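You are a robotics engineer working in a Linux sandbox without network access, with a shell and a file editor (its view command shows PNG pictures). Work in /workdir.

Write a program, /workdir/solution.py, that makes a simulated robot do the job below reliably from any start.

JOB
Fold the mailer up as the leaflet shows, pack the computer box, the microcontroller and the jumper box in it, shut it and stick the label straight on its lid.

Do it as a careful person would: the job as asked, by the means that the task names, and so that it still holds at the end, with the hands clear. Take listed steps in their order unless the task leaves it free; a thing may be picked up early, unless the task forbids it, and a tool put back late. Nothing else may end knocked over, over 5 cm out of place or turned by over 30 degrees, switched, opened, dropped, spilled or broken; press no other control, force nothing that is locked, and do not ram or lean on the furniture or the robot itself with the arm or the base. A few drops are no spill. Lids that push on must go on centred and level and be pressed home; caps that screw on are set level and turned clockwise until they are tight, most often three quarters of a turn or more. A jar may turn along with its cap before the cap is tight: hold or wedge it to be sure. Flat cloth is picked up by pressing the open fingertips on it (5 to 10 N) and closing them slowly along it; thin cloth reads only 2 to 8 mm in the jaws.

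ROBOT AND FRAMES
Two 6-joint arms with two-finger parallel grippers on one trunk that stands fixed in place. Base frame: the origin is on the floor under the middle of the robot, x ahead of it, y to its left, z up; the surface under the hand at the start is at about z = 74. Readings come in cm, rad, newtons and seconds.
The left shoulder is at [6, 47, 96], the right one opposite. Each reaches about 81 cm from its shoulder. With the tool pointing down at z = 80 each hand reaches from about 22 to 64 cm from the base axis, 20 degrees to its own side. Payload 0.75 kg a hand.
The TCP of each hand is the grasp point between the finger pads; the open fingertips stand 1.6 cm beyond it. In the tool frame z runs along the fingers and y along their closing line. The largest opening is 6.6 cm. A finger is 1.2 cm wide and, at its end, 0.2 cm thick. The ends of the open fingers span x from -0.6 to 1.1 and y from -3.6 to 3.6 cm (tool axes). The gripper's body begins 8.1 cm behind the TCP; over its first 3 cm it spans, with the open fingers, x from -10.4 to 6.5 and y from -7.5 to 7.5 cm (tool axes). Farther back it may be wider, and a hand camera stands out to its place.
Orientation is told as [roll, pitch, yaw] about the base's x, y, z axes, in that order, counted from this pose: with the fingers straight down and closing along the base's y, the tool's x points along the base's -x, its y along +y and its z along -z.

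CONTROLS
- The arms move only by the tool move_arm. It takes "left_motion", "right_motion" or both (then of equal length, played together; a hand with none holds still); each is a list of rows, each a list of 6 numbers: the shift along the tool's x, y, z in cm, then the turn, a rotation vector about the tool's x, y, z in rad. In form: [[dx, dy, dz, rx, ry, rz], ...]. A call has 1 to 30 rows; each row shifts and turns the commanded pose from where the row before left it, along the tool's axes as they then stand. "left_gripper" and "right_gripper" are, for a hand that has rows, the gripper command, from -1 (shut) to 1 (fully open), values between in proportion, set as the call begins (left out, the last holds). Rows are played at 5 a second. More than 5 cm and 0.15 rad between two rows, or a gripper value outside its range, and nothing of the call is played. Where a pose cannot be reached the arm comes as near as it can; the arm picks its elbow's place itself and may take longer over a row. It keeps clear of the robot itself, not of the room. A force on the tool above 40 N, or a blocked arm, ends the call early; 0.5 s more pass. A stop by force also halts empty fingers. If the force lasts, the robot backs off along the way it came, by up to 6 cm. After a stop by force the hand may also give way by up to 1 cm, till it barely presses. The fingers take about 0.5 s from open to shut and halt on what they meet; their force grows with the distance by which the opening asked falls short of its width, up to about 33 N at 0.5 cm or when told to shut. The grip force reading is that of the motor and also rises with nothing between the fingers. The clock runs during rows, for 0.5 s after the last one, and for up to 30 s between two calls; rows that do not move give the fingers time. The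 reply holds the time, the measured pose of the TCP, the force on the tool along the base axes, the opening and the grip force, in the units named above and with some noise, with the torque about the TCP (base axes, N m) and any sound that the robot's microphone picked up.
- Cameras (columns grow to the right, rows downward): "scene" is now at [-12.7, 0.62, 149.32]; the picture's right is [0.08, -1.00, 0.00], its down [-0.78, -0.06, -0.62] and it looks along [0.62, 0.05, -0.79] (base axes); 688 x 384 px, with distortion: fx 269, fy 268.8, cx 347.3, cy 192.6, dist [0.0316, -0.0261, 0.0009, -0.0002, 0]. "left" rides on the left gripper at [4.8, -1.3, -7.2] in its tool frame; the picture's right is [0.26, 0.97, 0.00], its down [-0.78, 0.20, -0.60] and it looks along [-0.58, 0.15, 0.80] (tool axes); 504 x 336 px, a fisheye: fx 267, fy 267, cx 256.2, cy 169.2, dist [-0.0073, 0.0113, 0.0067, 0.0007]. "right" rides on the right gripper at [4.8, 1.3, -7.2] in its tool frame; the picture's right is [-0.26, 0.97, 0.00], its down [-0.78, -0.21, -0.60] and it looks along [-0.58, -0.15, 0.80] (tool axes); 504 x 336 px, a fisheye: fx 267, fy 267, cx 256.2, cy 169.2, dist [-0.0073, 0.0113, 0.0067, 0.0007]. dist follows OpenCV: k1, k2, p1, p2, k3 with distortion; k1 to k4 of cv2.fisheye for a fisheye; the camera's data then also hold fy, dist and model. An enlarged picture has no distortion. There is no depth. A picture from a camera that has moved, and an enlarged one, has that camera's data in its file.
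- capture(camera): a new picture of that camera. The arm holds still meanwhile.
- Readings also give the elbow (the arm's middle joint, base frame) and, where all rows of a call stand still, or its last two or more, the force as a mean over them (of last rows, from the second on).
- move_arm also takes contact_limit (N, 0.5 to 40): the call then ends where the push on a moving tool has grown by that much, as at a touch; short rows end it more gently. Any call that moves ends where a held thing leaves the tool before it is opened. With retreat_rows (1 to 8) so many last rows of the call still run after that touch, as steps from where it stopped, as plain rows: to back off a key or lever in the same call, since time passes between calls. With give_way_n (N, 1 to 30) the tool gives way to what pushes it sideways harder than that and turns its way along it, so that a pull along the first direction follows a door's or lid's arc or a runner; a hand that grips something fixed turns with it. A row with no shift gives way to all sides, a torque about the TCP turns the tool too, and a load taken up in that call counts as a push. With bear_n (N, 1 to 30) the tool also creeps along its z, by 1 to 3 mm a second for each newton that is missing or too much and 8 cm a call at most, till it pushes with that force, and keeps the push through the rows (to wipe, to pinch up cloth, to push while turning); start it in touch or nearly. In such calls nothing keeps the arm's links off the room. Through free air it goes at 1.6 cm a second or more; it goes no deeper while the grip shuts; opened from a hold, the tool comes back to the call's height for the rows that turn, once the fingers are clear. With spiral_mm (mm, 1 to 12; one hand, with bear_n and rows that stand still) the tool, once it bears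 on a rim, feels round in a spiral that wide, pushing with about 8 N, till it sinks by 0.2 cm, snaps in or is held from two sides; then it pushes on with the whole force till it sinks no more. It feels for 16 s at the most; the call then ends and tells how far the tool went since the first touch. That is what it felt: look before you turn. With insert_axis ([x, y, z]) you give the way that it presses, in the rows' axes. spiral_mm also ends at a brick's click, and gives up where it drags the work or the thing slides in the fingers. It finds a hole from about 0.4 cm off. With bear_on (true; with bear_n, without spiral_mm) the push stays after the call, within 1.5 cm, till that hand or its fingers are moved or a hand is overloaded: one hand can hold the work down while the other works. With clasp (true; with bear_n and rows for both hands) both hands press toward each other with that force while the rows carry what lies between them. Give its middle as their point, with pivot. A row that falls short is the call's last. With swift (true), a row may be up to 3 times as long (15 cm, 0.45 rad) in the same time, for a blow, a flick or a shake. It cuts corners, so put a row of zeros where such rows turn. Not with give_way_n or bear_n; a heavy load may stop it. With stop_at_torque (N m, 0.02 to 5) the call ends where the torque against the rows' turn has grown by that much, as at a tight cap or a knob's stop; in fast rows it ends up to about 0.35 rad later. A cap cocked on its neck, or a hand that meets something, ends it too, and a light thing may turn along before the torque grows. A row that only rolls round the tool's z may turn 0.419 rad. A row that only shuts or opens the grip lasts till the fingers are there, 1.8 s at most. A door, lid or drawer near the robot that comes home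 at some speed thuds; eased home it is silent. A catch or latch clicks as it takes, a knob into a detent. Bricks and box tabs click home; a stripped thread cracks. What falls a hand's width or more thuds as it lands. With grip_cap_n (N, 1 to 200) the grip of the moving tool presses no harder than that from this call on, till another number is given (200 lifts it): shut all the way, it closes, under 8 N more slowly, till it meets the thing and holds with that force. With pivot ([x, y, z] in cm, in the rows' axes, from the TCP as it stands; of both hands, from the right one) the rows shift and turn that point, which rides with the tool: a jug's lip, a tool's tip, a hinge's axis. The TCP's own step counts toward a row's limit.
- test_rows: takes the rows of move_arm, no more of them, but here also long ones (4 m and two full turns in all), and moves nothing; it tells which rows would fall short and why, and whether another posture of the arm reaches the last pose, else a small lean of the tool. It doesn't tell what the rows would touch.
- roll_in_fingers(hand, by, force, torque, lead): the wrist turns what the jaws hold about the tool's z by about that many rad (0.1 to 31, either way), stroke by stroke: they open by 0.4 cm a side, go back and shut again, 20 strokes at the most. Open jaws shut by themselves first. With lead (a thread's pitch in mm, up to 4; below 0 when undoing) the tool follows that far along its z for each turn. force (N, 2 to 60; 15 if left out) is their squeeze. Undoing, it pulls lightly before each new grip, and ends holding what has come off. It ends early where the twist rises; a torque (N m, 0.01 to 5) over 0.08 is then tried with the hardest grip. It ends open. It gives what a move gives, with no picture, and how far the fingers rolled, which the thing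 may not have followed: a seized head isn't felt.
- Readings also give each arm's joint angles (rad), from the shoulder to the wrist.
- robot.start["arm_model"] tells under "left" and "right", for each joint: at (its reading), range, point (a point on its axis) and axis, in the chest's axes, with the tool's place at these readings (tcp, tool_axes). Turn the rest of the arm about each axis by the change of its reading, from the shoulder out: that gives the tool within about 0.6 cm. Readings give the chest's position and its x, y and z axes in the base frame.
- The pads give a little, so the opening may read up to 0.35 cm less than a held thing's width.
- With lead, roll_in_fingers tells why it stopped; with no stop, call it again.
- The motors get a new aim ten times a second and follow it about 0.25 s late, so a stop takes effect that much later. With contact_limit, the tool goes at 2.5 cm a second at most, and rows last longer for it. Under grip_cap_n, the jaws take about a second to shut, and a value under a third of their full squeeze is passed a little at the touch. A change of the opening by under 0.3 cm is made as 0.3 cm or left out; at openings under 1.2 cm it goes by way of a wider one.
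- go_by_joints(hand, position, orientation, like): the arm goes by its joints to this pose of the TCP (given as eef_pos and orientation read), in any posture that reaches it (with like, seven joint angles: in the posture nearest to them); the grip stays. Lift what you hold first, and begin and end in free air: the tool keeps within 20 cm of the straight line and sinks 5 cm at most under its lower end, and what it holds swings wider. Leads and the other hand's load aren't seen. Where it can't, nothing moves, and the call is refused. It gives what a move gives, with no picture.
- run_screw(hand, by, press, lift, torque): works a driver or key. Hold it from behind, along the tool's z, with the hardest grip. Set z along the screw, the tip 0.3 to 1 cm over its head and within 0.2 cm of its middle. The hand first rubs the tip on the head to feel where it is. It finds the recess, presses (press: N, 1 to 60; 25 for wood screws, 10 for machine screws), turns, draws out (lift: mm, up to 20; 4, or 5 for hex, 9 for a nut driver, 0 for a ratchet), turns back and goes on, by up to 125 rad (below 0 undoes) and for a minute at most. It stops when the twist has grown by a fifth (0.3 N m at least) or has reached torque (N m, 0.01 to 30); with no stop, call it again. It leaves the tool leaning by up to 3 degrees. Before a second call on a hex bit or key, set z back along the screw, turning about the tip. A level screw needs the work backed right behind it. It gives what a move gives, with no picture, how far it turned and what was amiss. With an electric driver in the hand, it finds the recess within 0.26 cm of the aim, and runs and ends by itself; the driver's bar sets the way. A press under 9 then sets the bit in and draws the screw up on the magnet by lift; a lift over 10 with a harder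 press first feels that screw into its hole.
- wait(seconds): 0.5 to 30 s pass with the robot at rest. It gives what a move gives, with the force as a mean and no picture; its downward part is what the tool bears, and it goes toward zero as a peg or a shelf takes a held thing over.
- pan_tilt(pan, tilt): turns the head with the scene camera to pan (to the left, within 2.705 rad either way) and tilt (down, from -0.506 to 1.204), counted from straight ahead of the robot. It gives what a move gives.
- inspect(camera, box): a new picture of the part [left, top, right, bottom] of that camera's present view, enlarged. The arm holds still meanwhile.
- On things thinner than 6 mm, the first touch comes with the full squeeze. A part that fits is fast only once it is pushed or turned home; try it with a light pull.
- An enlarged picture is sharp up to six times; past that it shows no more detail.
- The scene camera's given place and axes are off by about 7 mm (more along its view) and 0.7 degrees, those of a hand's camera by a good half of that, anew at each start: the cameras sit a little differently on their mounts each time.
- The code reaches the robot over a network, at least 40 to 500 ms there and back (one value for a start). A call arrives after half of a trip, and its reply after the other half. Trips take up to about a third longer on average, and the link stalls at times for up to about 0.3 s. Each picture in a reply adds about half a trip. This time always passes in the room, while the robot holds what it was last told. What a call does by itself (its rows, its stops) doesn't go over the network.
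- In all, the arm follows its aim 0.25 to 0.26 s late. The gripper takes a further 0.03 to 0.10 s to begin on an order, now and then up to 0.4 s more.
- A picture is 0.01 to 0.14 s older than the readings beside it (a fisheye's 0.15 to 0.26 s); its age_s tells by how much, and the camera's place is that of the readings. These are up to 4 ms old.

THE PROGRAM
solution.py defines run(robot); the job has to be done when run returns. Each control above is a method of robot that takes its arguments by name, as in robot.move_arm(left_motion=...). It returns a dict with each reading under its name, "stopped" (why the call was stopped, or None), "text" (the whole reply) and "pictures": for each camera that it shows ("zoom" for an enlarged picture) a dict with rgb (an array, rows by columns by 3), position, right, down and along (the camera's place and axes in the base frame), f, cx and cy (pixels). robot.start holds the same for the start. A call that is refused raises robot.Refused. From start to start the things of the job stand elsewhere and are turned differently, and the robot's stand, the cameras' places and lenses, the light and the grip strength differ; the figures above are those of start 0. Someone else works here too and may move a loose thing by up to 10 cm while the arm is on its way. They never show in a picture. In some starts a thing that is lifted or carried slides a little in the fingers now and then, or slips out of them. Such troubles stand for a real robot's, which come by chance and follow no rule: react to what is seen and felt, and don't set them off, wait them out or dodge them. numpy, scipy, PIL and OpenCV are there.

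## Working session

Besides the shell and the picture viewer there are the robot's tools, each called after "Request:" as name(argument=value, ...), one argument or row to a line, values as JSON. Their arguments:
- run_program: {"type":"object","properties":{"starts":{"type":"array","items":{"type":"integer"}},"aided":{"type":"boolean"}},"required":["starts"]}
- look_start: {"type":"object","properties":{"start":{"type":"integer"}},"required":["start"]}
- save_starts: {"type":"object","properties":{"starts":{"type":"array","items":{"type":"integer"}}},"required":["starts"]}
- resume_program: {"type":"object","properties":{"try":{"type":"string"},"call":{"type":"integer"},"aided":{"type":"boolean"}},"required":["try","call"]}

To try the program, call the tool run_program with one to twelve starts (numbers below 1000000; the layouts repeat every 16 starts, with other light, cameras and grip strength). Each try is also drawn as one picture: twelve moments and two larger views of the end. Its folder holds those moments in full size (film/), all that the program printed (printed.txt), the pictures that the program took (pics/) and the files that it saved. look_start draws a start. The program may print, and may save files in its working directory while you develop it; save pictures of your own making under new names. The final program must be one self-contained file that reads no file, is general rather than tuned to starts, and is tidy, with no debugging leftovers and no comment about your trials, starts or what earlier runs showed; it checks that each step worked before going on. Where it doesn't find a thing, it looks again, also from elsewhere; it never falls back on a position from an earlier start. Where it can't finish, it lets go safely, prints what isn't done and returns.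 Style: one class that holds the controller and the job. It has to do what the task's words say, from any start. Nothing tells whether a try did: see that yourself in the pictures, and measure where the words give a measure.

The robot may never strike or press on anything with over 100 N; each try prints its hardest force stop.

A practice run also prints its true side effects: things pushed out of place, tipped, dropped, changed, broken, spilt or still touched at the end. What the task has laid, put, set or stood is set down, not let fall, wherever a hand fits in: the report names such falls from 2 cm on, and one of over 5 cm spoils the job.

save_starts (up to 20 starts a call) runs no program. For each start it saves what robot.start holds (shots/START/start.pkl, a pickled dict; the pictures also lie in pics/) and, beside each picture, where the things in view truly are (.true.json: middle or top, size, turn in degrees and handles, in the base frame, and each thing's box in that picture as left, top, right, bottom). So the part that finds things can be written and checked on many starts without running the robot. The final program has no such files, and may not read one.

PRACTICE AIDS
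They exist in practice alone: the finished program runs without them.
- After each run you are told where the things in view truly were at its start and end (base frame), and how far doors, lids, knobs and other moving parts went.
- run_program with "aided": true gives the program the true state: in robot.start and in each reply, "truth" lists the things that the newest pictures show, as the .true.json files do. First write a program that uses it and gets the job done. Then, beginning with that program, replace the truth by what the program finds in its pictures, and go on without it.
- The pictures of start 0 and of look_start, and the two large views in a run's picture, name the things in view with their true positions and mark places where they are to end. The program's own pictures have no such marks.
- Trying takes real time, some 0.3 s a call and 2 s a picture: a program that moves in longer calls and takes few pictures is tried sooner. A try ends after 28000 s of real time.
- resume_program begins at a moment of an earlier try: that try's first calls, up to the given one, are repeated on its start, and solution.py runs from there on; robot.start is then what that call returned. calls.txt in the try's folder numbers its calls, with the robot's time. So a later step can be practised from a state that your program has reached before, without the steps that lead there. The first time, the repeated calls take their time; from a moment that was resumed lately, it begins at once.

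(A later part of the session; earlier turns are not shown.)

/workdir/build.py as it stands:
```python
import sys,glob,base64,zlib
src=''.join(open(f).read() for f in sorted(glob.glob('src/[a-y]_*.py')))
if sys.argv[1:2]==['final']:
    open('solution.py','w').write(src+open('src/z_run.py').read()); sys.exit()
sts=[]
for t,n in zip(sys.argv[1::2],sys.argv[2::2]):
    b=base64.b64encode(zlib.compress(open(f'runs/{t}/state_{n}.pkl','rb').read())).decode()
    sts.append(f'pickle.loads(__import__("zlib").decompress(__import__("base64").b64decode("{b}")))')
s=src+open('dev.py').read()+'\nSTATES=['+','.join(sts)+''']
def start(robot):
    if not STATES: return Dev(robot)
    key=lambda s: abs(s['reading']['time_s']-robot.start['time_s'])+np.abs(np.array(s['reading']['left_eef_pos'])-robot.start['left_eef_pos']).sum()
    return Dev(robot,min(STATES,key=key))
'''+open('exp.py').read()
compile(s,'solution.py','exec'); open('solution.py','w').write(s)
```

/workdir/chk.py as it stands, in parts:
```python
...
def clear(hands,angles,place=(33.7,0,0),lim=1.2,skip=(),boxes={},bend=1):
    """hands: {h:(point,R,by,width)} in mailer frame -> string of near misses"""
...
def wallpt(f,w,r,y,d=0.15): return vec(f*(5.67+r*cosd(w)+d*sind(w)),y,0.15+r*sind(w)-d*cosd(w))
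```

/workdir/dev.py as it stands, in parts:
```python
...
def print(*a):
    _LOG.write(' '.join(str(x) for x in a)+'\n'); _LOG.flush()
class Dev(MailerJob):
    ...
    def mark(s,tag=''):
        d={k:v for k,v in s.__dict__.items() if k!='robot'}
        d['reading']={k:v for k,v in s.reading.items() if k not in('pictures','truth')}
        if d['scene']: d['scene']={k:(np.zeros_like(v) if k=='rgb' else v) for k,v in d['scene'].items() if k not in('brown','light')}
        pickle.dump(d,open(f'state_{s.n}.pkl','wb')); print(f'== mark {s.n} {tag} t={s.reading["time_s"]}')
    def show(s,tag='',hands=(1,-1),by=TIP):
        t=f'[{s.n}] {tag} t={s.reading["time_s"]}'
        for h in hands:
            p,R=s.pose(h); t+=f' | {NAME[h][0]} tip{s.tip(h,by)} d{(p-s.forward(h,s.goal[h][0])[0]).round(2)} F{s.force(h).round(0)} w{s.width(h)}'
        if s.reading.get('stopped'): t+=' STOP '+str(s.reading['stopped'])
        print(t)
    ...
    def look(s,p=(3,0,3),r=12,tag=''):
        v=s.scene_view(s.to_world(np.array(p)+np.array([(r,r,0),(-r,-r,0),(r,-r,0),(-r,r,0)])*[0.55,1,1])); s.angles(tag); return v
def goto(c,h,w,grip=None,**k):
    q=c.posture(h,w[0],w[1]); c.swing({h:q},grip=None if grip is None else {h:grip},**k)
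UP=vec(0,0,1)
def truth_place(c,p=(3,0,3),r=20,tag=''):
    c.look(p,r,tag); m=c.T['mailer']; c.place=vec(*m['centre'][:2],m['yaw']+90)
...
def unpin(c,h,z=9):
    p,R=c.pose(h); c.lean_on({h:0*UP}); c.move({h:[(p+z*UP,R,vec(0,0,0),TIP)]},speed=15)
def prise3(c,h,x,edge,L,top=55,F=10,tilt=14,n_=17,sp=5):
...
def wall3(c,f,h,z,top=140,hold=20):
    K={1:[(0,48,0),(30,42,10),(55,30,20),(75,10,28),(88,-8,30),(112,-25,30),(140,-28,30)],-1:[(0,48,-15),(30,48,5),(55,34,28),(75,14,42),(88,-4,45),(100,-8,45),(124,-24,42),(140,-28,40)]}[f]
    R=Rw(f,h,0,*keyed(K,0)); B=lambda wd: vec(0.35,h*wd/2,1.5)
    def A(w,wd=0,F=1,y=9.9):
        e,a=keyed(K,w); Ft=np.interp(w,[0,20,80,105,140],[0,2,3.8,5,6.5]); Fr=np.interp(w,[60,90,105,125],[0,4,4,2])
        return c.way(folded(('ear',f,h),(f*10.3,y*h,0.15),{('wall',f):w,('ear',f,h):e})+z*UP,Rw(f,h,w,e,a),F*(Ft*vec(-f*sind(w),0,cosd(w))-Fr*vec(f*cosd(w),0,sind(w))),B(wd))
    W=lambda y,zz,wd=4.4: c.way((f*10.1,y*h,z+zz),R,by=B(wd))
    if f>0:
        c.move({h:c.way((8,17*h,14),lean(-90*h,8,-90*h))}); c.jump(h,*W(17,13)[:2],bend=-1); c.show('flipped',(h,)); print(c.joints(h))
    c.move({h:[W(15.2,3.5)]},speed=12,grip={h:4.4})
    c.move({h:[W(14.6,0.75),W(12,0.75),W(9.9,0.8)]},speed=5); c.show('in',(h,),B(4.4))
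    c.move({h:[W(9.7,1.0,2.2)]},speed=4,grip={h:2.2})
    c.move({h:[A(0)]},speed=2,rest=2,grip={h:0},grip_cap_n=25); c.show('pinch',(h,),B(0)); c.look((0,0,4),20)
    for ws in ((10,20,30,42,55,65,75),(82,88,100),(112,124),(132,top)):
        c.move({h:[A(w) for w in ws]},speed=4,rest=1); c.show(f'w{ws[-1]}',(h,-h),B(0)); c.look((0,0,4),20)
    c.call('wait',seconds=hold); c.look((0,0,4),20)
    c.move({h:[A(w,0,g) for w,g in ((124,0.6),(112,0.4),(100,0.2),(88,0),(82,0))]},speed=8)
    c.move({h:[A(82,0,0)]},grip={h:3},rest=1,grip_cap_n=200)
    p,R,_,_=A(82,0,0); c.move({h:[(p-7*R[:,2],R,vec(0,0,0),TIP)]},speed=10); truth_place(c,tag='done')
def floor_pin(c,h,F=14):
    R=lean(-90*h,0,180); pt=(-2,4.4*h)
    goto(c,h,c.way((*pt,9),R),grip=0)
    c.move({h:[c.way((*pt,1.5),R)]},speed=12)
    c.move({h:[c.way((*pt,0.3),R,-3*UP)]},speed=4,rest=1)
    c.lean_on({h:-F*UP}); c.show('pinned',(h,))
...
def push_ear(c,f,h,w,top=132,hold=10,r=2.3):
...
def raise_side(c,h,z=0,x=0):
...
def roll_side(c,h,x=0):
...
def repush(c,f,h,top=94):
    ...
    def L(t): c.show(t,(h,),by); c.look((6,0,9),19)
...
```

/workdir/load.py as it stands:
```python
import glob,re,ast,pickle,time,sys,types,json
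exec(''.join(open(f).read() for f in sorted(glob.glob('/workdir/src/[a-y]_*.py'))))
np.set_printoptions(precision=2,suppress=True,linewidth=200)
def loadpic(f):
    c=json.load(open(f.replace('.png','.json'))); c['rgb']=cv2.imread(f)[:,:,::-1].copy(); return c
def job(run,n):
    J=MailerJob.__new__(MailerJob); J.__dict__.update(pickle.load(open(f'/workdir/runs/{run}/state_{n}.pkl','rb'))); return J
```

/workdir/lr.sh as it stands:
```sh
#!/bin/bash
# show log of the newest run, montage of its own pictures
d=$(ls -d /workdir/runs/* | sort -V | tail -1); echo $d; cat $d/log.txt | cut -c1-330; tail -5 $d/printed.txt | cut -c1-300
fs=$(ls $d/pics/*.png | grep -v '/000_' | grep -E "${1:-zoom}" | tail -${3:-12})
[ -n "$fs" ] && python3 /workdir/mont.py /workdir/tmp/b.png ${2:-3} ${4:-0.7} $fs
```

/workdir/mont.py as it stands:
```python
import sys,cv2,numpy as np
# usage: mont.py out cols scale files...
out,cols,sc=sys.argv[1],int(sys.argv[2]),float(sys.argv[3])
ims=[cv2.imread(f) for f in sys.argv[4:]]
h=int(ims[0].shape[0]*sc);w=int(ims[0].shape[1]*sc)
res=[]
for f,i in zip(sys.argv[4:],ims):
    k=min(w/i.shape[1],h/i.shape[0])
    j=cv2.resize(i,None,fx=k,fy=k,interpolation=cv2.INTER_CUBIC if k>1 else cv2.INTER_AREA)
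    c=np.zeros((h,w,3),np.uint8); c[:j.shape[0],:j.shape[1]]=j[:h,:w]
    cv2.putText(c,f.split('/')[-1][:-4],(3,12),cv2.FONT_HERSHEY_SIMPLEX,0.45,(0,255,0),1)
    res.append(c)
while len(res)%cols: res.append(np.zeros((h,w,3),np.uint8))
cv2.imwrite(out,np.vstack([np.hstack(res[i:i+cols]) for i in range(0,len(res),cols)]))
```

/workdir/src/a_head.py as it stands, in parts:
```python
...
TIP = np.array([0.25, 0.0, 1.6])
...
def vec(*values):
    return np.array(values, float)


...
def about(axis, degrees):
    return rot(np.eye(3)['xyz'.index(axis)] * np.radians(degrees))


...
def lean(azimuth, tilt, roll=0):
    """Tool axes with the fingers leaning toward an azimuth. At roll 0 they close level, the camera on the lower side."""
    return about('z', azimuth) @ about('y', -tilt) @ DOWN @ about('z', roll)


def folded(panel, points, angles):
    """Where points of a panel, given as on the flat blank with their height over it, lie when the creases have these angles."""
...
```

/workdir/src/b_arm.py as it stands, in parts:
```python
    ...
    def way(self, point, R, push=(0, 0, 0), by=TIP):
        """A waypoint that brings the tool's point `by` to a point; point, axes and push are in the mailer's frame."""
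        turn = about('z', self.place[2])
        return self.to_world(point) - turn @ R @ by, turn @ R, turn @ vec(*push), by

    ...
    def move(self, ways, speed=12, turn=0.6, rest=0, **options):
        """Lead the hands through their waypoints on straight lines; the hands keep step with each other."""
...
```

```bash
cd /workdir && cat > t6.py <<'EOF'
from chk import *
def Rw(f,h,psi,e,a): return about('y',-f*psi)@about('x',h*e)@about('z',-f*h*a)@lean(-90*h,90,-90*h)
f,h=-1,1
for w,e,a in ((124,-24,42),(131,-22,40),(140,-28,40),(140,-28,50),(140,-35,40),(145,-35,45),(145,-40,50),(145,-30,60)):
    ang={('wall',f):w,('ear',f,h):e,('wall',1):75}
    pt=folded(('ear',f,h),(f*10.3,9.9*h,0.15),ang)
    R=Rw(f,h,w,e,a)
    print(w,e,a,pt.round(1),R[:,2].round(2),clear({h:(pt,R,vec(0.35,0,1.5),0.3)},ang,place=(34,0,0),skip=(('ear',f,h),),lim=1.5))
EOF
python3 t6.py
```

```text
124 -24 42 [-3.6  9.8  4.3] [-0.12 -0.68 -0.72] l[1.4 0.7 1.7] f+1/(wall,-1):0.8 f-1/(wall,-1):0.8
131 -22 40 [-3.   9.8  4. ] [-0.21 -0.71 -0.67] l[1.4 0.8 1.7] f-1/(wall,-1):0.8 f+1/(wall,-1):0.8
140 -28 40 [-2.5  9.7  3.6] [-0.26 -0.68 -0.69] l[1.3 0.8 2.0] f+1/(wall,-1):0.8 f-1/(wall,-1):0.8
140 -28 50 [-2.5  9.7  3.6] [-0.39 -0.57 -0.72] l[1.0 1.0 2.3] f+1/(wall,-1):0.7 f-1/(wall,-1):0.7 cam/(wing,1):0.7
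140 -35 40 [-2.6  9.6  3.7] [-0.21 -0.63 -0.75] l[1.2 0.7 2.2] f+1/(wall,-1):0.8 f-1/(wall,-1):0.8
145 -35 45 [-2.3  9.6  3.5] [-0.35 -0.58 -0.74] l[1.0 0.9 2.4] f+1/(wall,-1):0.7 f-1/(wall,-1):0.7 cam/(wing,1):1.3
145 -40 50 [-2.4  9.6  3.5] [-0.39 -0.49 -0.78] l[0.9 1.0 2.6] cam/(wing,1):0.5 f-1/(wall,-1):0.7 f+1/(wall,-1):0.7
145 -30 60 [-2.3  9.7  3.4] [-0.57 -0.43 -0.7 ] l[0.8 1.2 2.5] cam/(wing,1):-0.7 f-1/(wall,-1):0.7 f+1/(wall,-1):0.7 cam/(ear,1,1):1.2
```

```bash
cd /workdir && ls runs/044_start3 runs/047_start3 | grep -v state | head -20; for r in 044 045 046 047; do echo "--- $r"; f=$(ls runs/${r}_start3/*.py 2>/dev/null | head -1); [ -n "$f" ] && awk '/^def run/,0' $f; done; cat runs/044_start3/log.txt | cut -c1-250 | head -40
```

```text
runs/044_start3:
calls.txt
film
film.png
log.txt
pics
printed.txt
solution.py

runs/047_start3:
calls.txt
film
film.png
log.txt
pics
printed.txt
solution.py
--- 044
def run(robot):
    c=start(robot); h=1
    if c.n>100:
        c.move({h:c.way((-6,19*h,8),lean(-90*h,52,-90*h))})
        unpin(c,-h); floor_pin(c,-h); truth_place(c)
        push_ear(c,-1,h,78); c.move({h:c.way((3,19*h,5),lean(-90*h,52,-90*h))}); push_ear(c,1,h,75); truth_place(c); c.mark('ears')
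    else:
        c.move({k:c.way((0,14*k,10),lean(-90*k,20,0)) for k in NAME}); floor_pin(c,-h); truth_place(c)
    z=prise3(c,h,0,21.95,6.5,top=80,F=10,tilt=8,n_=22); c.look((0,10,4),16); c.mark('prised')
    A=side2(c,h,z)
    c.move({h:[A(90,180,3,0,-25,1,0)]},grip={h:3},rest=3); c.look((0,8*h,4),14)
--- 045
def run(robot):
    c=start(robot); h=1
    raise_side(c,h,0)
    A=roll_side(c,h)
    c.move({h:[A(90,180,3,0,-25,1,0)]},grip={h:3},rest=3); c.look((0,8*h,4),14)
--- 046
def run(robot):
    c=start(robot); h=1
    c.move({h:c.way((0,17*h,12),lean(-90*h,10,-90*h))})
    repush(c,-1,h); repush(c,1,h); c.mark('repushed')
    raise_side(c,h,0)
    A=roll_side(c,h)
    c.move({h:[A(90,180,3,0,-25,1,0)]},grip={h:3},rest=3); c.look((0,8*h,4),14)
--- 047
def run(robot):
    c=start(robot); h=1
    raise_side(c,h,0)
    unpin(c,-h,12); c.move({-h:c.way((-3,-19*h,10),lean(90*h,40,90*h+90))})
    c.move({h:c.way((0,12*h,17),lean(-90*h,10,-90*h))}); floor_pin(c,h); truth_place(c)
    goto(c,-h,c.way((-6,-19*h,8),lean(90*h,52,90*h)))
    push_ear(c,-1,-h,67); c.move({-h:c.way((3,-19*h,5),lean(90*h,52,90*h))}); push_ear(c,1,-h,67); truth_place(c)
    unpin(c,h,13); goto(c,h,c.way((0,21*h,14),lean(-90*h,30,-90*h))); c.move({-h:c.way((0,-17*h,12),lean(90*h,52,90*h))}); truth_place(c); c.mark('four ears')
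    brace(c,-h); c.mark('braced')
    A=roll_side(c,h)
    c.move({h:[A(90,180,3,0,-25,1,0)]},grip={h:3},rest=3); c.look((0,8*h,4),14)
[117] pinned t=209.8 | r tip[-2.1  -4.81  0.28] d[ 0.03 -0.04  0.  ] F[-0. -1. 17.] w0.0
   [118]  mailer [34.0, 0.4, 74.1] 0.0 0 {'Lfront ear': 3.5, 'Rwall top': 0.7, 'back': 74.6, 'Rback ear': -1.1, 'front': 77.9}
[120] ear t=214.5 | l tip[-3.48  6.28  3.02] d[-0.37 -0.15 -0.03] F[-0.  4.  2.] w0.0
   [121]  mailer [34.0, 0.4, 74.1] 0.0 0 {'Lback ear': -1.2, 'Lfront ear': 140.5, 'Rwall top': 0.7, 'back': 74.6, 'Rback ear': -1.1, 'front': 66.6}
   [124]  mailer [34.0, 0.4, 74.1] 0.0 0 {'Lback ear': -1.2, 'Lfront ear': 83.9, 'back': 74.6, 'Rback ear': -1.1, 'front': 66.6}
[127] ear t=232.7 | l tip[3.28 6.4  3.16] d[ 0.03 -0.03 -0.02] F[-3.  4.  2.] w0.0
   [128]  mailer [34.0, 0.4, 74.1] 0.0 0 {'Lback ear': 124.7, 'Lfront ear': 83.9, 'Rwall top': 0.7, 'back': 67.9, 'front': 66.6}
   [131]  mailer [34.0, 0.4, 74.1] 0.0 0 {'Lback ear': 74.3, 'Lfront ear': 83.9, 'back': 67.9, 'front': 66.6}
   [132]  mailer [34.0, 0.4, 74.1] 0.0 0 {'Lback ear': 74.3, 'Lfront ear': 83.9, 'back': 67.9, 'front': 66.6}
== mark 132 ears t=245.1
   edge [-0.21 21.97  0.1 ] [-4.6 12.8  5.6] top [-0.2  16.84  6.3 ] [-4.4  5.9  7.1]
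   [138]  mailer [34.0, 0.3, 74.1] 0.0 0 {'Lwall top': 1.1, 'Louter': 0.7, 'Linner': 35.6, 'Lback ear': 74.3, 'Lfront ear': 83.8, 'back': 67.9, 'front': 66.7}
== mark 138 prised t=256.7
[140] under t=260.5 | l tip[-0.13 20.49  0.95] d[-0.12 -0.01 -0.08] F[-3.  2.  2.] w0.0
   [141]  mailer [34.0, 0.3, 74.1] 0.0 0 {'Lwall top': 1.1, 'Louter': 0.7, 'Linner': 35.6, 'Lback ear': 74.3, 'back': 67.9, 'Rback ear': -1.1, 'front': 66.7}
[142] 35 t=263.6 | l tip[ 0.02 15.23  7.63] d[-0.08 -0.04 -0.13] F[ 0.  2. -4.] w0.0
   [143]  mailer [34.0, 0.3, 74.1] 0.0 0 {'Lwall top': 10.5, 'Louter': 15.5, 'Linner': 68.0, 'Lback ear': 74.3, 'Lfront ear': 83.8, 'back': 67.9, 'front': 66.7}
[144] 88 t=266.6 | l tip[-0.26  6.08  8.58] d[-0.37 -0.1  -0.26] F[-2.  5.  1.] w0.0
   [145]  mailer [34.0, 0.3, 74.1] 0.0 0 {'Lback ear': 74.3, 'Lfront ear': 83.8, 'back': 67.9, 'Rback ear': -1.1, 'front': 66.7}
[148] open t=270.2 | l tip[0.03 8.12 7.89] d[-0.09 -0.03 -0.24] F[ 4. -4. -3.] w4.2
   [149]  mailer [34.0, 0.3, 74.1] 0.0 0 {'Lback ear': 74.3, 'Lfront ear': 83.8, 'back': 67.9, 'Rback ear': -1.1, 'front': 66.7}
== mark 149 open t=270.2
[150] 90 t=271.7 | l tip[-0.23  7.24  5.93] d[-0.35 -0.05 -0.39] F[ 1. -1.  2.] w4.2
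   [151]  mailer [34.0, 0.3, 74.1] 0.0 0 {'Lback ear': 74.3, 'Lfront ear': 83.8, 'back': 67.9, 'Rback ear': -1.1, 'front': 66.7}
[152] 110 t=272.9 | l tip[-0.25  7.15  4.86] d[-0.36 -0.1  -0.36] F[1. 0. 2.] w3.92
   [153]  mailer [34.0, 0.3, 74.1] 0.0 0 {'Lback ear': 74.3, 'Lfront ear': 83.8, 'back': 67.9, 'Rback ear': -1.1, 'front': 66.7}
[154] 130 t=274.2 | l tip[-0.2   7.17  4.23] d[-0.32 -0.21 -0.22] F[-0.  4.  2.] w3.28
   [155]  mailer [34.0, 0.3, 74.1] 0.0 0 {'Lback ear': 74.3, 'Lfront ear': 83.8, 'back': 67.9, 'Rback ear': -1.1, 'front': 67.2}
[156] 150 t=275.2 | l tip[0.03 7.33 3.88] d[-0.11 -0.35  0.02] F[1. 4. 4.] w2.4
   [157]  mailer [34.0, 0.3, 74.1] 0.0 0 {'Lback ear': 74.3, 'Lfront ear': 87.0, 'back': 67.9, 'Rback ear': -1.1, 'front': 68.4}
[158] 168 t=276.3 | l tip[-0.05  7.6   3.7 ] d[-0.18 -0.49  0.19] F[-1.  5.  2.] w1.52
   [159]  mailer [34.0, 0.3, 74.1] 0.0 0 {'Lback ear': 74.3, 'Lfront ear': 90.1, 'back': 67.9, 'Rback ear': -1.1, 'front': 67.8}
== mark 159 168 t=276.3
[160] shut t=277.9 | l tip[-0.02  7.74  3.76] d[-0.16 -0.7   0.35] F[-0.  4.  3.] w0.0
   [161]  mailer [34.0, 0.3, 74.1] 0.0 0 {'Linner': 35.9, 'Lback ear': 74.3, 'Lfront ear': 97.1, 'back': 67.9, 'front': 67.3}
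== mark 161 squeezed t=277.9
   [163]  mailer [34.0, 0.3, 74.1] 0.0 0 {'Linner': 35.9, 'Lback ear': 74.3, 'Lfront ear': 83.9, 'back': 67.9, 'front': 67.3}
```

```bash
cd /workdir && cat > t6.py <<'EOF'
from chk import *
h=-1
for w in (67,90):
  for tilt,y,r in ((62,6.5,4.0),(68,6.5,4.5),(72,6,5),(75,6,5.2),(66,6,4.8)):
    ang={('wall',1):w,('wall',-1):80}
    pt=wallpt(1,w,r,y*h,0)
    R=about('y',90-w)@lean(-90*h,tilt,0)
    print(w,tilt,y,r,clear({h:(pt,R,TIP,3)},ang,place=(34,0,0),lim=2.5,skip=(('wall',1),('ear',1,h))))
EOF
python3 t6.py
```

```text
67 62 6.5 4.0 r[1.5 1.0 -2.0] rail/(wing,-1):-0.0 d405/(wing,-1):0.8 f-1/lid:1.4 f+1/lid:1.4 f-1/(wing,-1):1.4 f+1/(wing,-1):1.4 body/(wing,-1):1.6 cam/table:2.6 rail/table:3.5
67 68 6.5 4.5 r[1.6 1.1 -2.1] rail/(wing,-1):0.7 f+1/lid:1.4 f-1/lid:1.4 f-1/(wing,-1):1.4 f+1/(wing,-1):1.4 d405/(wing,-1):1.7 cam/table:2.1 cam/(inner,-1):2.1 cam/(top,-1):2.3 rail/table:3.0
67 72 6 5 r[1.7 1.1 -2.1] rail/(wing,-1):0.6 f+1/lid:1.3 f-1/lid:1.3 f+1/(wing,-1):1.4 f-1/(wing,-1):1.4 d405/(wing,-1):1.8 cam/(top,-1):1.9 cam/table:1.9 cam/(inner,-1):1.9 cam/(outer,-1):2.1 rail/table:2.9
67 75 6 5.2 r[1.8 1.2 -2.2] rail/(wing,-1):1.0 f-1/lid:1.3 f+1/lid:1.3 f-1/(wing,-1):1.4 f+1/(wing,-1):1.4 cam/(top,-1):1.5 cam/table:1.5 cam/(inner,-1):1.6 cam/(outer,-1):1.8 d405/(wing,-1):2.3 rail/table:2.6
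67 66 6 4.8 r[1.6 1.1 -2.0] rail/(wing,-1):-0.1 d405/(wing,-1):1.1 f+1/lid:1.3 f-1/lid:1.3 f+1/(wing,-1):1.4 f-1/(wing,-1):1.4 body/(wing,-1):1.7 cam/table:2.7
90 62 6.5 4.0 r[1.8 0.9 -2.5] rail/(wing,-1):-0.0 d405/(wing,-1):0.8 f+1/lid:1.4 f-1/lid:1.4 f+1/(wing,-1):1.4 f-1/(wing,-1):1.4 body/(wing,-1):1.6 cam/table:2.9
90 68 6.5 4.5 r[1.9 1.0 -2.6] rail/(wing,-1):0.7 f+1/lid:1.4 f-1/lid:1.4 f+1/(wing,-1):1.4 f-1/(wing,-1):1.4 d405/(wing,-1):1.7 cam/(inner,-1):2.0 cam/table:2.3 cam/(top,-1):2.3
90 72 6 5 r[1.9 1.0 -2.7] rail/(wing,-1):0.6 f+1/lid:1.3 f-1/lid:1.3 f+1/(wing,-1):1.4 f-1/(wing,-1):1.4 cam/(inner,-1):1.8 cam/(top,-1):1.8 d405/(wing,-1):1.8 cam/table:2.1 cam/(outer,-1):2.1
90 75 6 5.2 r[2.0 1.1 -2.7] rail/(wing,-1):1.0 f+1/lid:1.3 f-1/lid:1.3 f+1/(wing,-1):1.4 f-1/(wing,-1):1.4 cam/(inner,-1):1.4 cam/(top,-1):1.5 cam/table:1.7 cam/(outer,-1):1.7 d405/(wing,-1):2.3
90 66 6 4.8 r[1.8 0.9 -2.6] rail/(wing,-1):-0.1 d405/(wing,-1):1.1 f+1/lid:1.3 f-1/lid:1.3 f+1/(wing,-1):1.4 f-1/(wing,-1):1.4 body/(wing,-1):1.7 cam/table:3.0
```

```bash
cd /workdir && python3 - <<'EOF'
s=open('dev.py').read()
s=s.replace("Ft=np.interp(w,[0,20,80,105,140],[0,2,3.8,5,6.5])","Ft=np.interp(w,[0,20,80,105,130,148],[0,2,3.8,5,7.5,11])")
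s=s.replace("(124,-24,42),(140,-28,40)]","(124,-24,42),(140,-28,40),(150,-32,40)]")
s+='''
def now(c,k,d=0):
    return c.T.get('mailer '+k,{}).get('now',d)
def hold_back(c,h,w,y=6.8,r=4.5,tilt=72):
    A=lambda w,y=y,F=0,r=r: c.way(wallpt(1,w,r,y*h,0),about('y',90-w)@lean(-90*h,tilt,0),vec(-0.25*F,0,-F))
    p,R,_,_=A(w,16,0,5.5); goto(c,h,(p+4*UP,R),grip=4.5)
    c.move({h:[A(w,15,0,5.5),A(w,y+2,0,r+0.2),A(w)]},speed=8,rest=1); c.show('around',(h,)); c.look((3,-4,4),16)
    c.move({h:[A(w)]},grip={h:0},rest=3)
    c.move({h:[A(80,F=3),A(92,F=6)]},speed=3,rest=2); c.show('upright',(h,)); c.look((3,0,4),18)
'''
open('dev.py','w').write(s)
EOF
cat > exp.py <<'EOF'
def run(robot):
    c=start(robot); h=1
    wall3(c,-1,h,c.x['z'],top=148,hold=15); c.mark('front')
    c.move({h:c.way((-6,19*h,8),lean(-90*h,52,-90*h))})
    unpin(c,-h); floor_pin(c,-h); truth_place(c)
    push_ear(c,-1,h,now(c,'front wall',82)); c.move({h:c.way((3,19*h,5),lean(-90*h,52,-90*h))}); push_ear(c,1,h,75); truth_place(c); c.mark('ears')
    z=prise3(c,h,0,21.95,6.5,top=80,F=10,tilt=8,n_=22); c.look((0,10,4),16)
    raise_side(c,h,0)
    c.move({h:c.way((0,17*h,13),lean(-90*h,10,-90*h))})
    repush(c,-1,h); truth_place(c); c.mark('repushed')
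    unpin(c,-h,12); c.move({-h:c.way((0,-18*h,13),lean(90*h,30,90*h))})
    hold_back(c,-h,now(c,'back wall',68)); c.mark('held')
    A=roll_side(c,h); L=lambda: c.look((0,8*h,4),14)
    c.move({h:[A(90,180,3,0,-25,1,0)]},grip={h:3},rest=3); L()
EOF
python3 build.py 041_start3 90
```

```text
(no output)
```

Request:
resume_program(
  try="041_start3",
  call=90,
  aided=true,
)

```text
start 3: the program ran to its end; ended at 304 s after 90 calls; force stops 2, the hardest at 64 N; side effects: parcel left inner is still touched; picture: runs/050_start3/film.png
truly, at the start (base frame, cm): mailer middle [34.5, -0.3, 74.1], turned -94.0 degrees; computer box middle [49.2, 21.6, 74.8], turned -86.0 degrees; mailer inside top [34.9, -0.3, 74.3], turned -94.0 degrees; microcontroller middle [29.3, -25.9, 74.8], turned 1.0 degrees; jumper box middle [62.8, 24.2, 74.8], turned -38.0 degrees; label middle [47.9, -23.3, 81.6], turned -80.0 degrees; mailer left wall top middle [35.7, 15.2, 74.1], turned to 0.0 degrees (shut 90.0, open 0.0); mailer left outer wall middle [35.4, 11.7, 74.1], turned to -0.0 degrees (shut 90.0, open 0.0); mailer left inner wall middle [35.9, 18.6, 74.1], turned to 0.0 degrees (shut 90.0, open 0.0); mailer left back ear middle [44.0, 10.0, 74.1], turned to 0.0 degrees (shut 90.0, open 0.0); mailer left front ear middle [26.7, 11.4, 74.1], turned to -0.0 degrees (shut 90.0, open 0.0); mailer right inner wall middle [33.1, -19.1, 74.1], turned to 0.0 degrees (shut 90.0, open 0.0); mailer right wall top middle [33.4, -15.7, 74.1], turned to 0.0 degrees (shut 90.0, open 0.0); mailer right outer wall middle [33.6, -12.2, 74.1], turned to -0.0 degrees (shut 90.0, open 0.0); mailer left lid wing middle [52.7, 8.4, 74.1], turned to 0.0 degrees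 (shut 90.0, open 0.0); mailer back wall middle [43.3, -0.9, 74.1], turned to -0.0 degrees (shut 90.0, open 0.0)
truly, at the end (base frame, cm): mailer middle [35.7, -8.5, 74.1], turned -76.0 degrees; computer box middle [49.2, 21.6, 74.8], turned -86.0 degrees; mailer inside top [36.1, -8.4, 74.3], turned -76.0 degrees; microcontroller middle [29.3, -26.1, 74.8], turned -2.0 degrees; jumper box middle [62.8, 24.2, 74.8], turned -38.0 degrees; label middle [49.6, -22.7, 81.6], turned -97.0 degrees; mailer left wall top middle [32.5, 4.2, 79.2], turned to 4.9 degrees (shut 90.0, open 0.0); mailer back wall middle [42.4, -6.8, 77.0], turned to 65.5 degrees (shut 90.0, open 0.0); mailer left inner wall middle [32.5, 4.0, 82.6], turned to 42.7 degrees (shut 90.0, open 0.0); mailer left outer wall middle [33.0, 2.0, 76.6], turned to 49.7 degrees (shut 90.0, open 0.0); mailer left back ear middle [38.0, 1.5, 77.9], turned to 74.2 degrees (shut 90.0, open 0.0); mailer lid middle [46.6, -5.8, 84.5], turned to -8.0 degrees (shut 90.0, open 0.0); mailer front wall middle [29.9, -10.0, 77.3], turned to 85.1 degrees (shut 90.0, open 0.0); mailer left front ear middle [30.2, -0.9, 77.4], turned to 84.3 degrees (shut 90.0, open 0.0); mailer right back ear middle [45.1, -17.5, 76.9], turned to -1.1 degrees (shut 90.0, open 0.0); mailer left lid wing middle [44.1, 3.9, 84.5], turned to 0.1 degrees (shut 90.0, open 0.0)
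truly, parts that move: mailer left wall top turns from 90 (shut) to 0 (open) degrees: 0 at the start, -0.1 to 8.7 on the way, 4.9 at the end; mailer left outer wall turns from 90 (shut) to 0 (open) degrees: -0 at the start, -0.1 to 84.4 on the way, 49.7 at the end; mailer left inner wall turns from 90 (shut) to 0 (open) degrees: 0 at the start, -0.1 to 71.8 on the way, 42.7 at the end; mailer left back ear turns from 90 (shut) to 0 (open) degrees: 0 at the start, -26.6 to 125.8 on the way, 74.2 at the end; mailer left front ear turns from 90 (shut) to 0 (open) degrees: -0 at the start, -26.9 to 142.4 on the way, 84.3 at the end; mailer right inner wall turns from 90 (shut) to 0 (open) degrees: 0 at the start, 0 to 0 on the way, -0 at the end; mailer right wall top turns from 90 (shut) to 0 (open) degrees: 0 at the start, 0 to 0.7 on the way, 0.6 at the end; mailer right outer wall turns from 90 (shut) to 0 (open) degrees: -0 at the start, -0 to 1.8 on the way, 0 at the end
```

```bash
cd /workdir && ./lr.sh zoom 3 9 0.7
```

```text
/workdir/runs/050_start3
[92] in t=155.0 | l tip[-10.2   10.04   0.71] d[-0.09  0.14 -0.21] F[-3.  4.  2.] w4.4
[94] pinch t=157.2 | l tip[-10.22   9.57   1.19] d[ 0.08  0.13 -0.12] F[ 0. -0.  0.] w0.2
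   [95]  mailer [34.0, 0.5, 74.1] 0.0 0 {'Lfront ear': 47.3, 'back': 74.8, 'Rback ear': -1.2, 'Rfront ear': 1.3, 'front': 2.1, 'lid': -8.2}
[96] w75 t=160.4 | l tip[-6.25 10.06  4.75] d[ 0.28  0.2  -0.08] F[ 0.  0. -4.] w0.2 | r tip[ 2.53 -4.68  0.51] d[-0.   -0.03 -0.01] F[-1. -1. 26.] w5.0
   [97]  mailer [34.0, 0.5, 74.1] 0.0 0 {'Lfront ear': 14.0, 'front': 72.8}
[98] w100 t=162.5 | l tip[-4.62 10.11  4.79] d[ 0.42  0.22 -0.06] F[-5.  1.  3.] w0.16 | r tip[ 2.54 -4.64  0.51] d[ 0.01  0.   -0.01] F[-1. -1. 25.] w5.0
   [99]  mailer [34.0, 0.5, 74.1] 0.0 0 {'Lfront ear': -8.3, 'front': 99.0}
[100] w124 t=164.3 | l tip[-3.09  9.96  4.39] d[ 0.45  0.18 -0.03] F[-4. -0.  7.] w0.2 | r tip[ 2.57 -4.65  0.52] d[ 0.04 -0.01 -0.  ] F[-1. -2. 25.] w5.0
   [101]  mailer [34.0, 0.5, 74.1] 0.0 0 {'Lfront ear': -23.3, 'front': 122.5}
[102] w148 t=166.2 | l tip[-1.9   9.85  3.61] d[0.23 0.16 0.26] F[-7.  5. 19.] w0.32 | r tip[ 2.75 -4.63  0.5 ] d[ 0.22  0.01 -0.02] F[ 0. -1. 22.] w5.0
   [103]  mailer [34.0, 0.5, 74.1] 0.0 0 {'Lfront ear': -24.6, 'Rfront ear': -11.0, 'front': 140.5}
   [105]  mailer [34.0, 0.5, 74.1] 0.0 0 {'Lfront ear': -26.9, 'Rfront ear': -18.5, 'front': 143.1}
   [109] done mailer [34.0, 0.5, 74.1] 0.0 0 {'Lfront ear': 3.7, 'Rfront ear': -6.5, 'front': 80.9}
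== mark 109 front t=187.8
[117] pinned t=205.6 | r tip[-2.13 -4.76  0.31] d[-0.04 -0.04  0.05] F[ 1.  1. 14.] w0.0
   [118]  mailer [34.1, 0.5, 74.1] 0.0 0 {}
[120] ear t=210.2 | l tip[-3.31  6.26  2.95] d[-0.35 -0.17  0.03] F[-2.  3.  2.] w0.0
   [121]  mailer [34.1, 0.5, 74.1] 0.0 0 {'Lfront ear': 142.0, 'front': 72.0}
   [124]  mailer [34.1, 0.5, 74.1] 0.0 0 {'Lfront ear': 84.6}
[127] ear t=228.5 | l tip[3.28 6.42 3.16] d[ 0.03 -0.01 -0.02] F[-5.  4.  3.] w0.0
   [128]  mailer [34.1, 0.5, 74.1] 0.0 0 {'Lback ear': 125.0, 'back': 67.5}
   [131]  mailer [34.1, 0.5, 74.1] 0.0 0 {'Lback ear': 74.5}
   [132]  mailer [34.1, 0.5, 74.1] 0.0 0 {}
== mark 132 ears t=240.9
   edge [-0.17 21.94  0.12] [-3.1 11.8  2.8] top [-0.11 16.86  6.35] [-4.3  5.8  7.1]
   [138]  mailer [34.1, 0.4, 74.1] 0.0 0 {'Lwall top': 1.8, 'Linner': 33.7}
[140] under t=256.8 | l tip[-0.   17.44  0.73] d[-0.01  0.03 -0.02] F[-3.  2.  2.] w6.6
   [141]  mailer [34.1, 0.4, 74.1] 0.0 0 {}
[142] 45 t=259.4 | l tip[-0.16 13.93  6.6 ] d[-0.18 -0.26  0.09] F[-0.  3. -4.] w6.6
   [143]  mailer [34.1, 0.4, 74.1] 0.0 0 {'Lwall top': 6.7, 'Louter': 42.4, 'Linner': 44.3}
[144] 88 t=261.9 | l tip[-0.04  8.15  8.51] d[-0.07 -0.22  0.08] F[-4.  6.  1.] w6.6
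   [145]  mailer [34.1, 0.4, 74.1] 0.0 0 {'Louter': 84.4, 'Lback ear': 87.0, 'Lfront ear': 87.4}
   [147]  mailer [34.1, 0.4, 74.1] 0.0 0 {'Lwall top': 3.1, 'Louter': 39.2, 'Linner': 34.2, 'Lback ear': 74.5}
== mark 147 raised t=264.5
[150] repush t=270.1 | l tip[-6.    5.08  5.22] d[0.23 0.07 0.01] F[-6.  5.  0.] w0.0
   [151]  mailer [34.1, 0.4, 74.1] 0.0 0 {'Louter': 38.2, 'front': 92.4}
   [153]  mailer [34.1, 0.4, 74.1] 0.0 0 {'Lfront ear': 84.7, 'front': 85.4}
   [154]  mailer [34.1, 0.4, 74.1] 0.0 0 {}
== mark 154 repushed t=272.7
   NOTE 159 ['stopped in row 4 (right hand): the force on the tool passed its limit at 64 N (the readings are from after the stop); the commanded pose is now the measured one']
[159] around t=283.5 | r tip[  8.41 -15.05   9.1 ] d[0. 0. 0.] F[ 5.  2. -0.] w4.48 STOP stopped in row 4 (right hand): the force on the tool passed its limit at 64 N (the readings are from after the stop); the commanded pose is now the measured one
   [160]  mailer [34.0, 0.3, 74.1] 0.0 0 {}
   NOTE 161 ['stopped in row 6 (right hand): the force on the tool passed its limit at 40 N (the readings are from after the stop); the commanded pose is now the measured one']
[162] upright t=289.0 | r tip[ 5.06 -6.31  5.06] d[-0.43  0.5   0.42] F[ 2.  0. -1.] w0.0
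   [163]  mailer [34.3, 0.4, 74.1] 5.0 0 {'back': 65.4}
== mark 163 held t=289.0
[165] 62 t=294.6 | l tip[0.13 7.42 7.3 ] d[ 0.03 -0.63  0.77] F[-3.  4.  3.] w5.4
   [166]  mailer [35.1, -7.2, 74.1] 14.0 0 {'Louter': 52.6, 'Linner': 35.5}
[167] 90 t=296.1 | l tip[0.15 6.86 6.44] d[ 0.03 -0.49  0.65] F[-1.  2. -3.] w4.6
   [168]  mailer [35.4, -8.5, 74.1] 15.0 0 {'Louter': 48.5, 'Linner': 36.7}
[169] 110 t=297.4 | l tip[0.17 6.76 5.91] d[ 0.04 -0.56  0.74] F[-1.  2. -2.] w4.0
   [170]  mailer [35.5, -8.5, 74.2] 15.0 0 {'Lwall top': 4.3, 'Linner': 38.3}
[171] 130 t=298.8 | l tip[0.16 6.75 5.1 ] d[ 0.02 -0.67  0.61] F[-2.  4.  2.] w3.28
   [172]  mailer [35.5, -8.5, 74.2] 14.0 0 {'Louter': 46.5}
[173] 150 t=300.1 | l tip[0.14 6.86 4.72] d[-0.01 -0.84  0.79] F[-2.  4.  2.] w2.4
   [174]  mailer [35.6, -8.5, 74.2] 14.0 0 {'Louter': 48.5, 'Linner': 36.9}
[175] 168 t=301.1 | l tip[0.02 7.09 4.41] d[-0.14 -0.98  0.84] F[-1.  6.  0.] w1.48
   [176]  mailer [35.6, -8.5, 74.2] 14.0 0 {}
== mark 176 168 t=301.1
[177] shut t=302.8 | l tip[0.1  7.48 4.35] d[-0.05 -0.95  0.94] F[-2.  5.  2.] w0.0
   [178]  mailer [35.6, -8.5, 74.1] 14.0 0 {'Louter': 46.5}
== mark 178 squeezed t=302.8
   [180]  mailer [35.7, -8.5, 74.1] 14.0 0 {'Louter': 49.7, 'Linner': 42.7}
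```

```bash
cd /workdir && python3 - <<'EOF'
import json,glob
for s in range(16):
    t=json.load(open(glob.glob(f'shots/{s}/pics/*scene.true.json')[0]))
    T={a['name']:a for a in (t['things'] if isinstance(t,dict) else t)}
    if s==0: print([k for k in T if not k.startswith('mailer ')], T['label'])
    f=lambda k:('%5.1f %5.1f %4.0f'%(*T[k]['centre'][:2],T[k]['yaw']) if k in T else ' '*16)
    print('%2d'%s,'M',f('mailer'),'|C',f('computer box'),'|J',f('jumper box'),'|U',f('microcontroller'),'|L',f('label'))
EOF
cat top.py; python3 mont.py tmp/b.png 2 1.0 runs/050_start3/film/*.png 2>/dev/null; ls runs/050_start3/film
```

```text
['mailer', 'computer box', 'microcontroller', 'jumper box', 'label'] {'name': 'label', 'centre': [41.1, -26.2, 81.6], 'size': [8.8, 4.4, 0.0], 'yaw': -89.0, 'tilt': 0, 'foot_top_z': [81.5, 81.6], 'box': [430, 193, 461, 206]}
 0 M  29.5  -3.5  -97 |C  44.5  16.0  -68 |J  59.0  16.8 -118 |U  27.9 -30.6  -17 |L  41.1 -26.2  -89
 1 M  34.2  -3.4 -108 |C  50.5  10.4  -82 |J  60.7  13.7    8 |U  40.4 -33.8  -27 |L  48.8 -32.9  -89
 2 M  32.1   2.5  -82 |C  44.6  26.9  -83 |J  55.4  31.6  -22 |U  23.3 -20.9   33 |L  42.2 -17.6  -82
 3 M  34.5  -0.3  -94 |C  49.2  21.6  -86 |J  62.8  24.2  -38 |U  29.3 -25.9    1 |L  47.9 -23.3  -80
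 4 M  28.7   8.8 -102 |C  45.1  25.6  -96 |J  57.1  28.2 -155 |U  36.0 -11.7  -26 |L  42.7 -17.6  -83
 5 M  27.0   8.5  -99 |C  45.9  25.5 -110 |J  56.3  22.4  139 |U  31.9 -17.9  122 |L  41.7 -18.4  -89
 6 M  35.8   6.2 -102 |C  48.6  22.7  -92 |J  58.8  24.8  -96 |U  36.8 -19.7  127 |L  48.1 -22.2  -84
 7 M  30.6   3.9  -78 |C  43.0  26.5  -76 |J  54.9  25.5 -138 |U  32.8 -21.9    1 |L  39.8 -16.7  -95
 8 M  32.7  -8.4  -82 |C  47.9  13.7  -77 |J  61.5  22.4  -94 |U  25.2 -29.3   91 |L  41.1 -27.3  -85
 9 M  32.7   7.8  -99 |C  52.4  25.5  -31 |J  65.5  31.0   -8 |U  42.0 -11.7   -8 |L  47.4 -18.1  -85
10 M  27.0   6.2 -110 |C  59.7  32.0  -79 |J  58.5   8.5  130 |U  28.3 -19.5  -22 |L  43.7 -17.4  -85
11 M  28.1  12.4 -105 |C  45.1  26.2  -83 |J  56.6  28.3 -104 |U  34.7 -13.8  -20 |L  43.3 -18.3  -84
12 M  30.0 -12.3  -88 |C  44.0  10.6 -100 |J  57.4   8.3 -175 |U  32.5 -36.2   -4 |L  43.5 -33.3  -87
13 M  34.6  10.3 -112 |C  51.8  25.7  -92 |J  60.6  31.6  -67 |U  38.6 -13.5   17 |L  48.6 -16.9  -90
14 M  29.9  13.1  -86 |C  43.2  32.3  -84 |J  59.2  36.2  134 |U  25.3 -14.7  156 |L  41.2 -11.2  -90
15 M  33.6  -1.4  -79 |C  47.6  20.9  -79 |J  59.1  23.4 -145 |U  40.0 -26.4  164 |L  46.2 -22.4  -81
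import sys; from lib0 import *
def topview(c,z=74,x0=10,x1=72,y0=-45,y1=45,s=4.4):
    X,Y=np.meshgrid(np.arange(x1,x0,-1/s),np.arange(y1,y0,-1/s),indexing='ij')
    U=project(c,np.c_[X.ravel(),Y.ravel(),np.full(X.size,z)]).reshape(*X.shape,2).astype(np.float32)
    return cv2.remap(c['rgb'],U[...,0],U[...,1],cv2.INTER_CUBIC)
if __name__=='__main__':
    ims=[]
    for i in range(16):
        c=loadpic(f'shots/{i}/pics/000_scene.png'); im=topview(c)[:,:,::-1].copy()
        im=np.clip(im*(110/im.mean()),0,255).astype(np.uint8)
        t=json.load(open(f'shots/{i}/pics/000_scene.true.json')); t=t['things'] if isinstance(t,dict) else t
        T={a['name']:a for a in t}; m=T['mailer']; o=V(*m['centre']); Q=Rz(m['yaw']+90)
        print(i,'mailer',o[:2],m['yaw']+90,*[(k[:5],(Q.T@(V(*T[k]['centre'])-o))[:2].round(1).tolist(),int((T[k]['yaw']-m['yaw']-90+90)%180-90)) for k in('computer box','microcontroller','jumper box','label') if k in T])
        cv2.putText(im,str(i),(3,16),0,0.6,(0,255,0),2); ims.append(im)
    cv2.imwrite('tmp/a.png',np.vstack([np.hstack(ims[i:i+4]) for i in range(0,16,4)]))
00_38s.png
01_50s.png
02_67s.png
03_81s.png
04_94s.png
05_126s.png
06_145s.png
07_182s.png
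08_203s.png
09_239s.png
10_284s.png
11_304s.png
```

```bash
cd /workdir && python3 top.py | cut -c1-200 | head -3; ls tmp/a.png
```

```text
0 mailer [29.5 -3.5] -7.0 ('compu', [12.5, 21.2], -61) ('micro', [1.7, -27.1], -10) ('jumpe', [26.8, 23.7], 69) ('label', [14.3, -21.1], -82)
1 mailer [34.2 -3.4] -18.0 ('compu', [11.2, 18.2], -64) ('micro', [15.3, -27.0], -9) ('jumpe', [19.9, 24.5], 26) ('label', [23.0, -23.5], -71)
2 mailer [32.1  2.5] 8.0 ('compu', [15.8, 22.4], 89) ('micro', [-12.0, -21.9], 25) ('jumpe', [27.1, 25.6], -30) ('label', [7.2, -21.3], -90)
tmp/a.png
```

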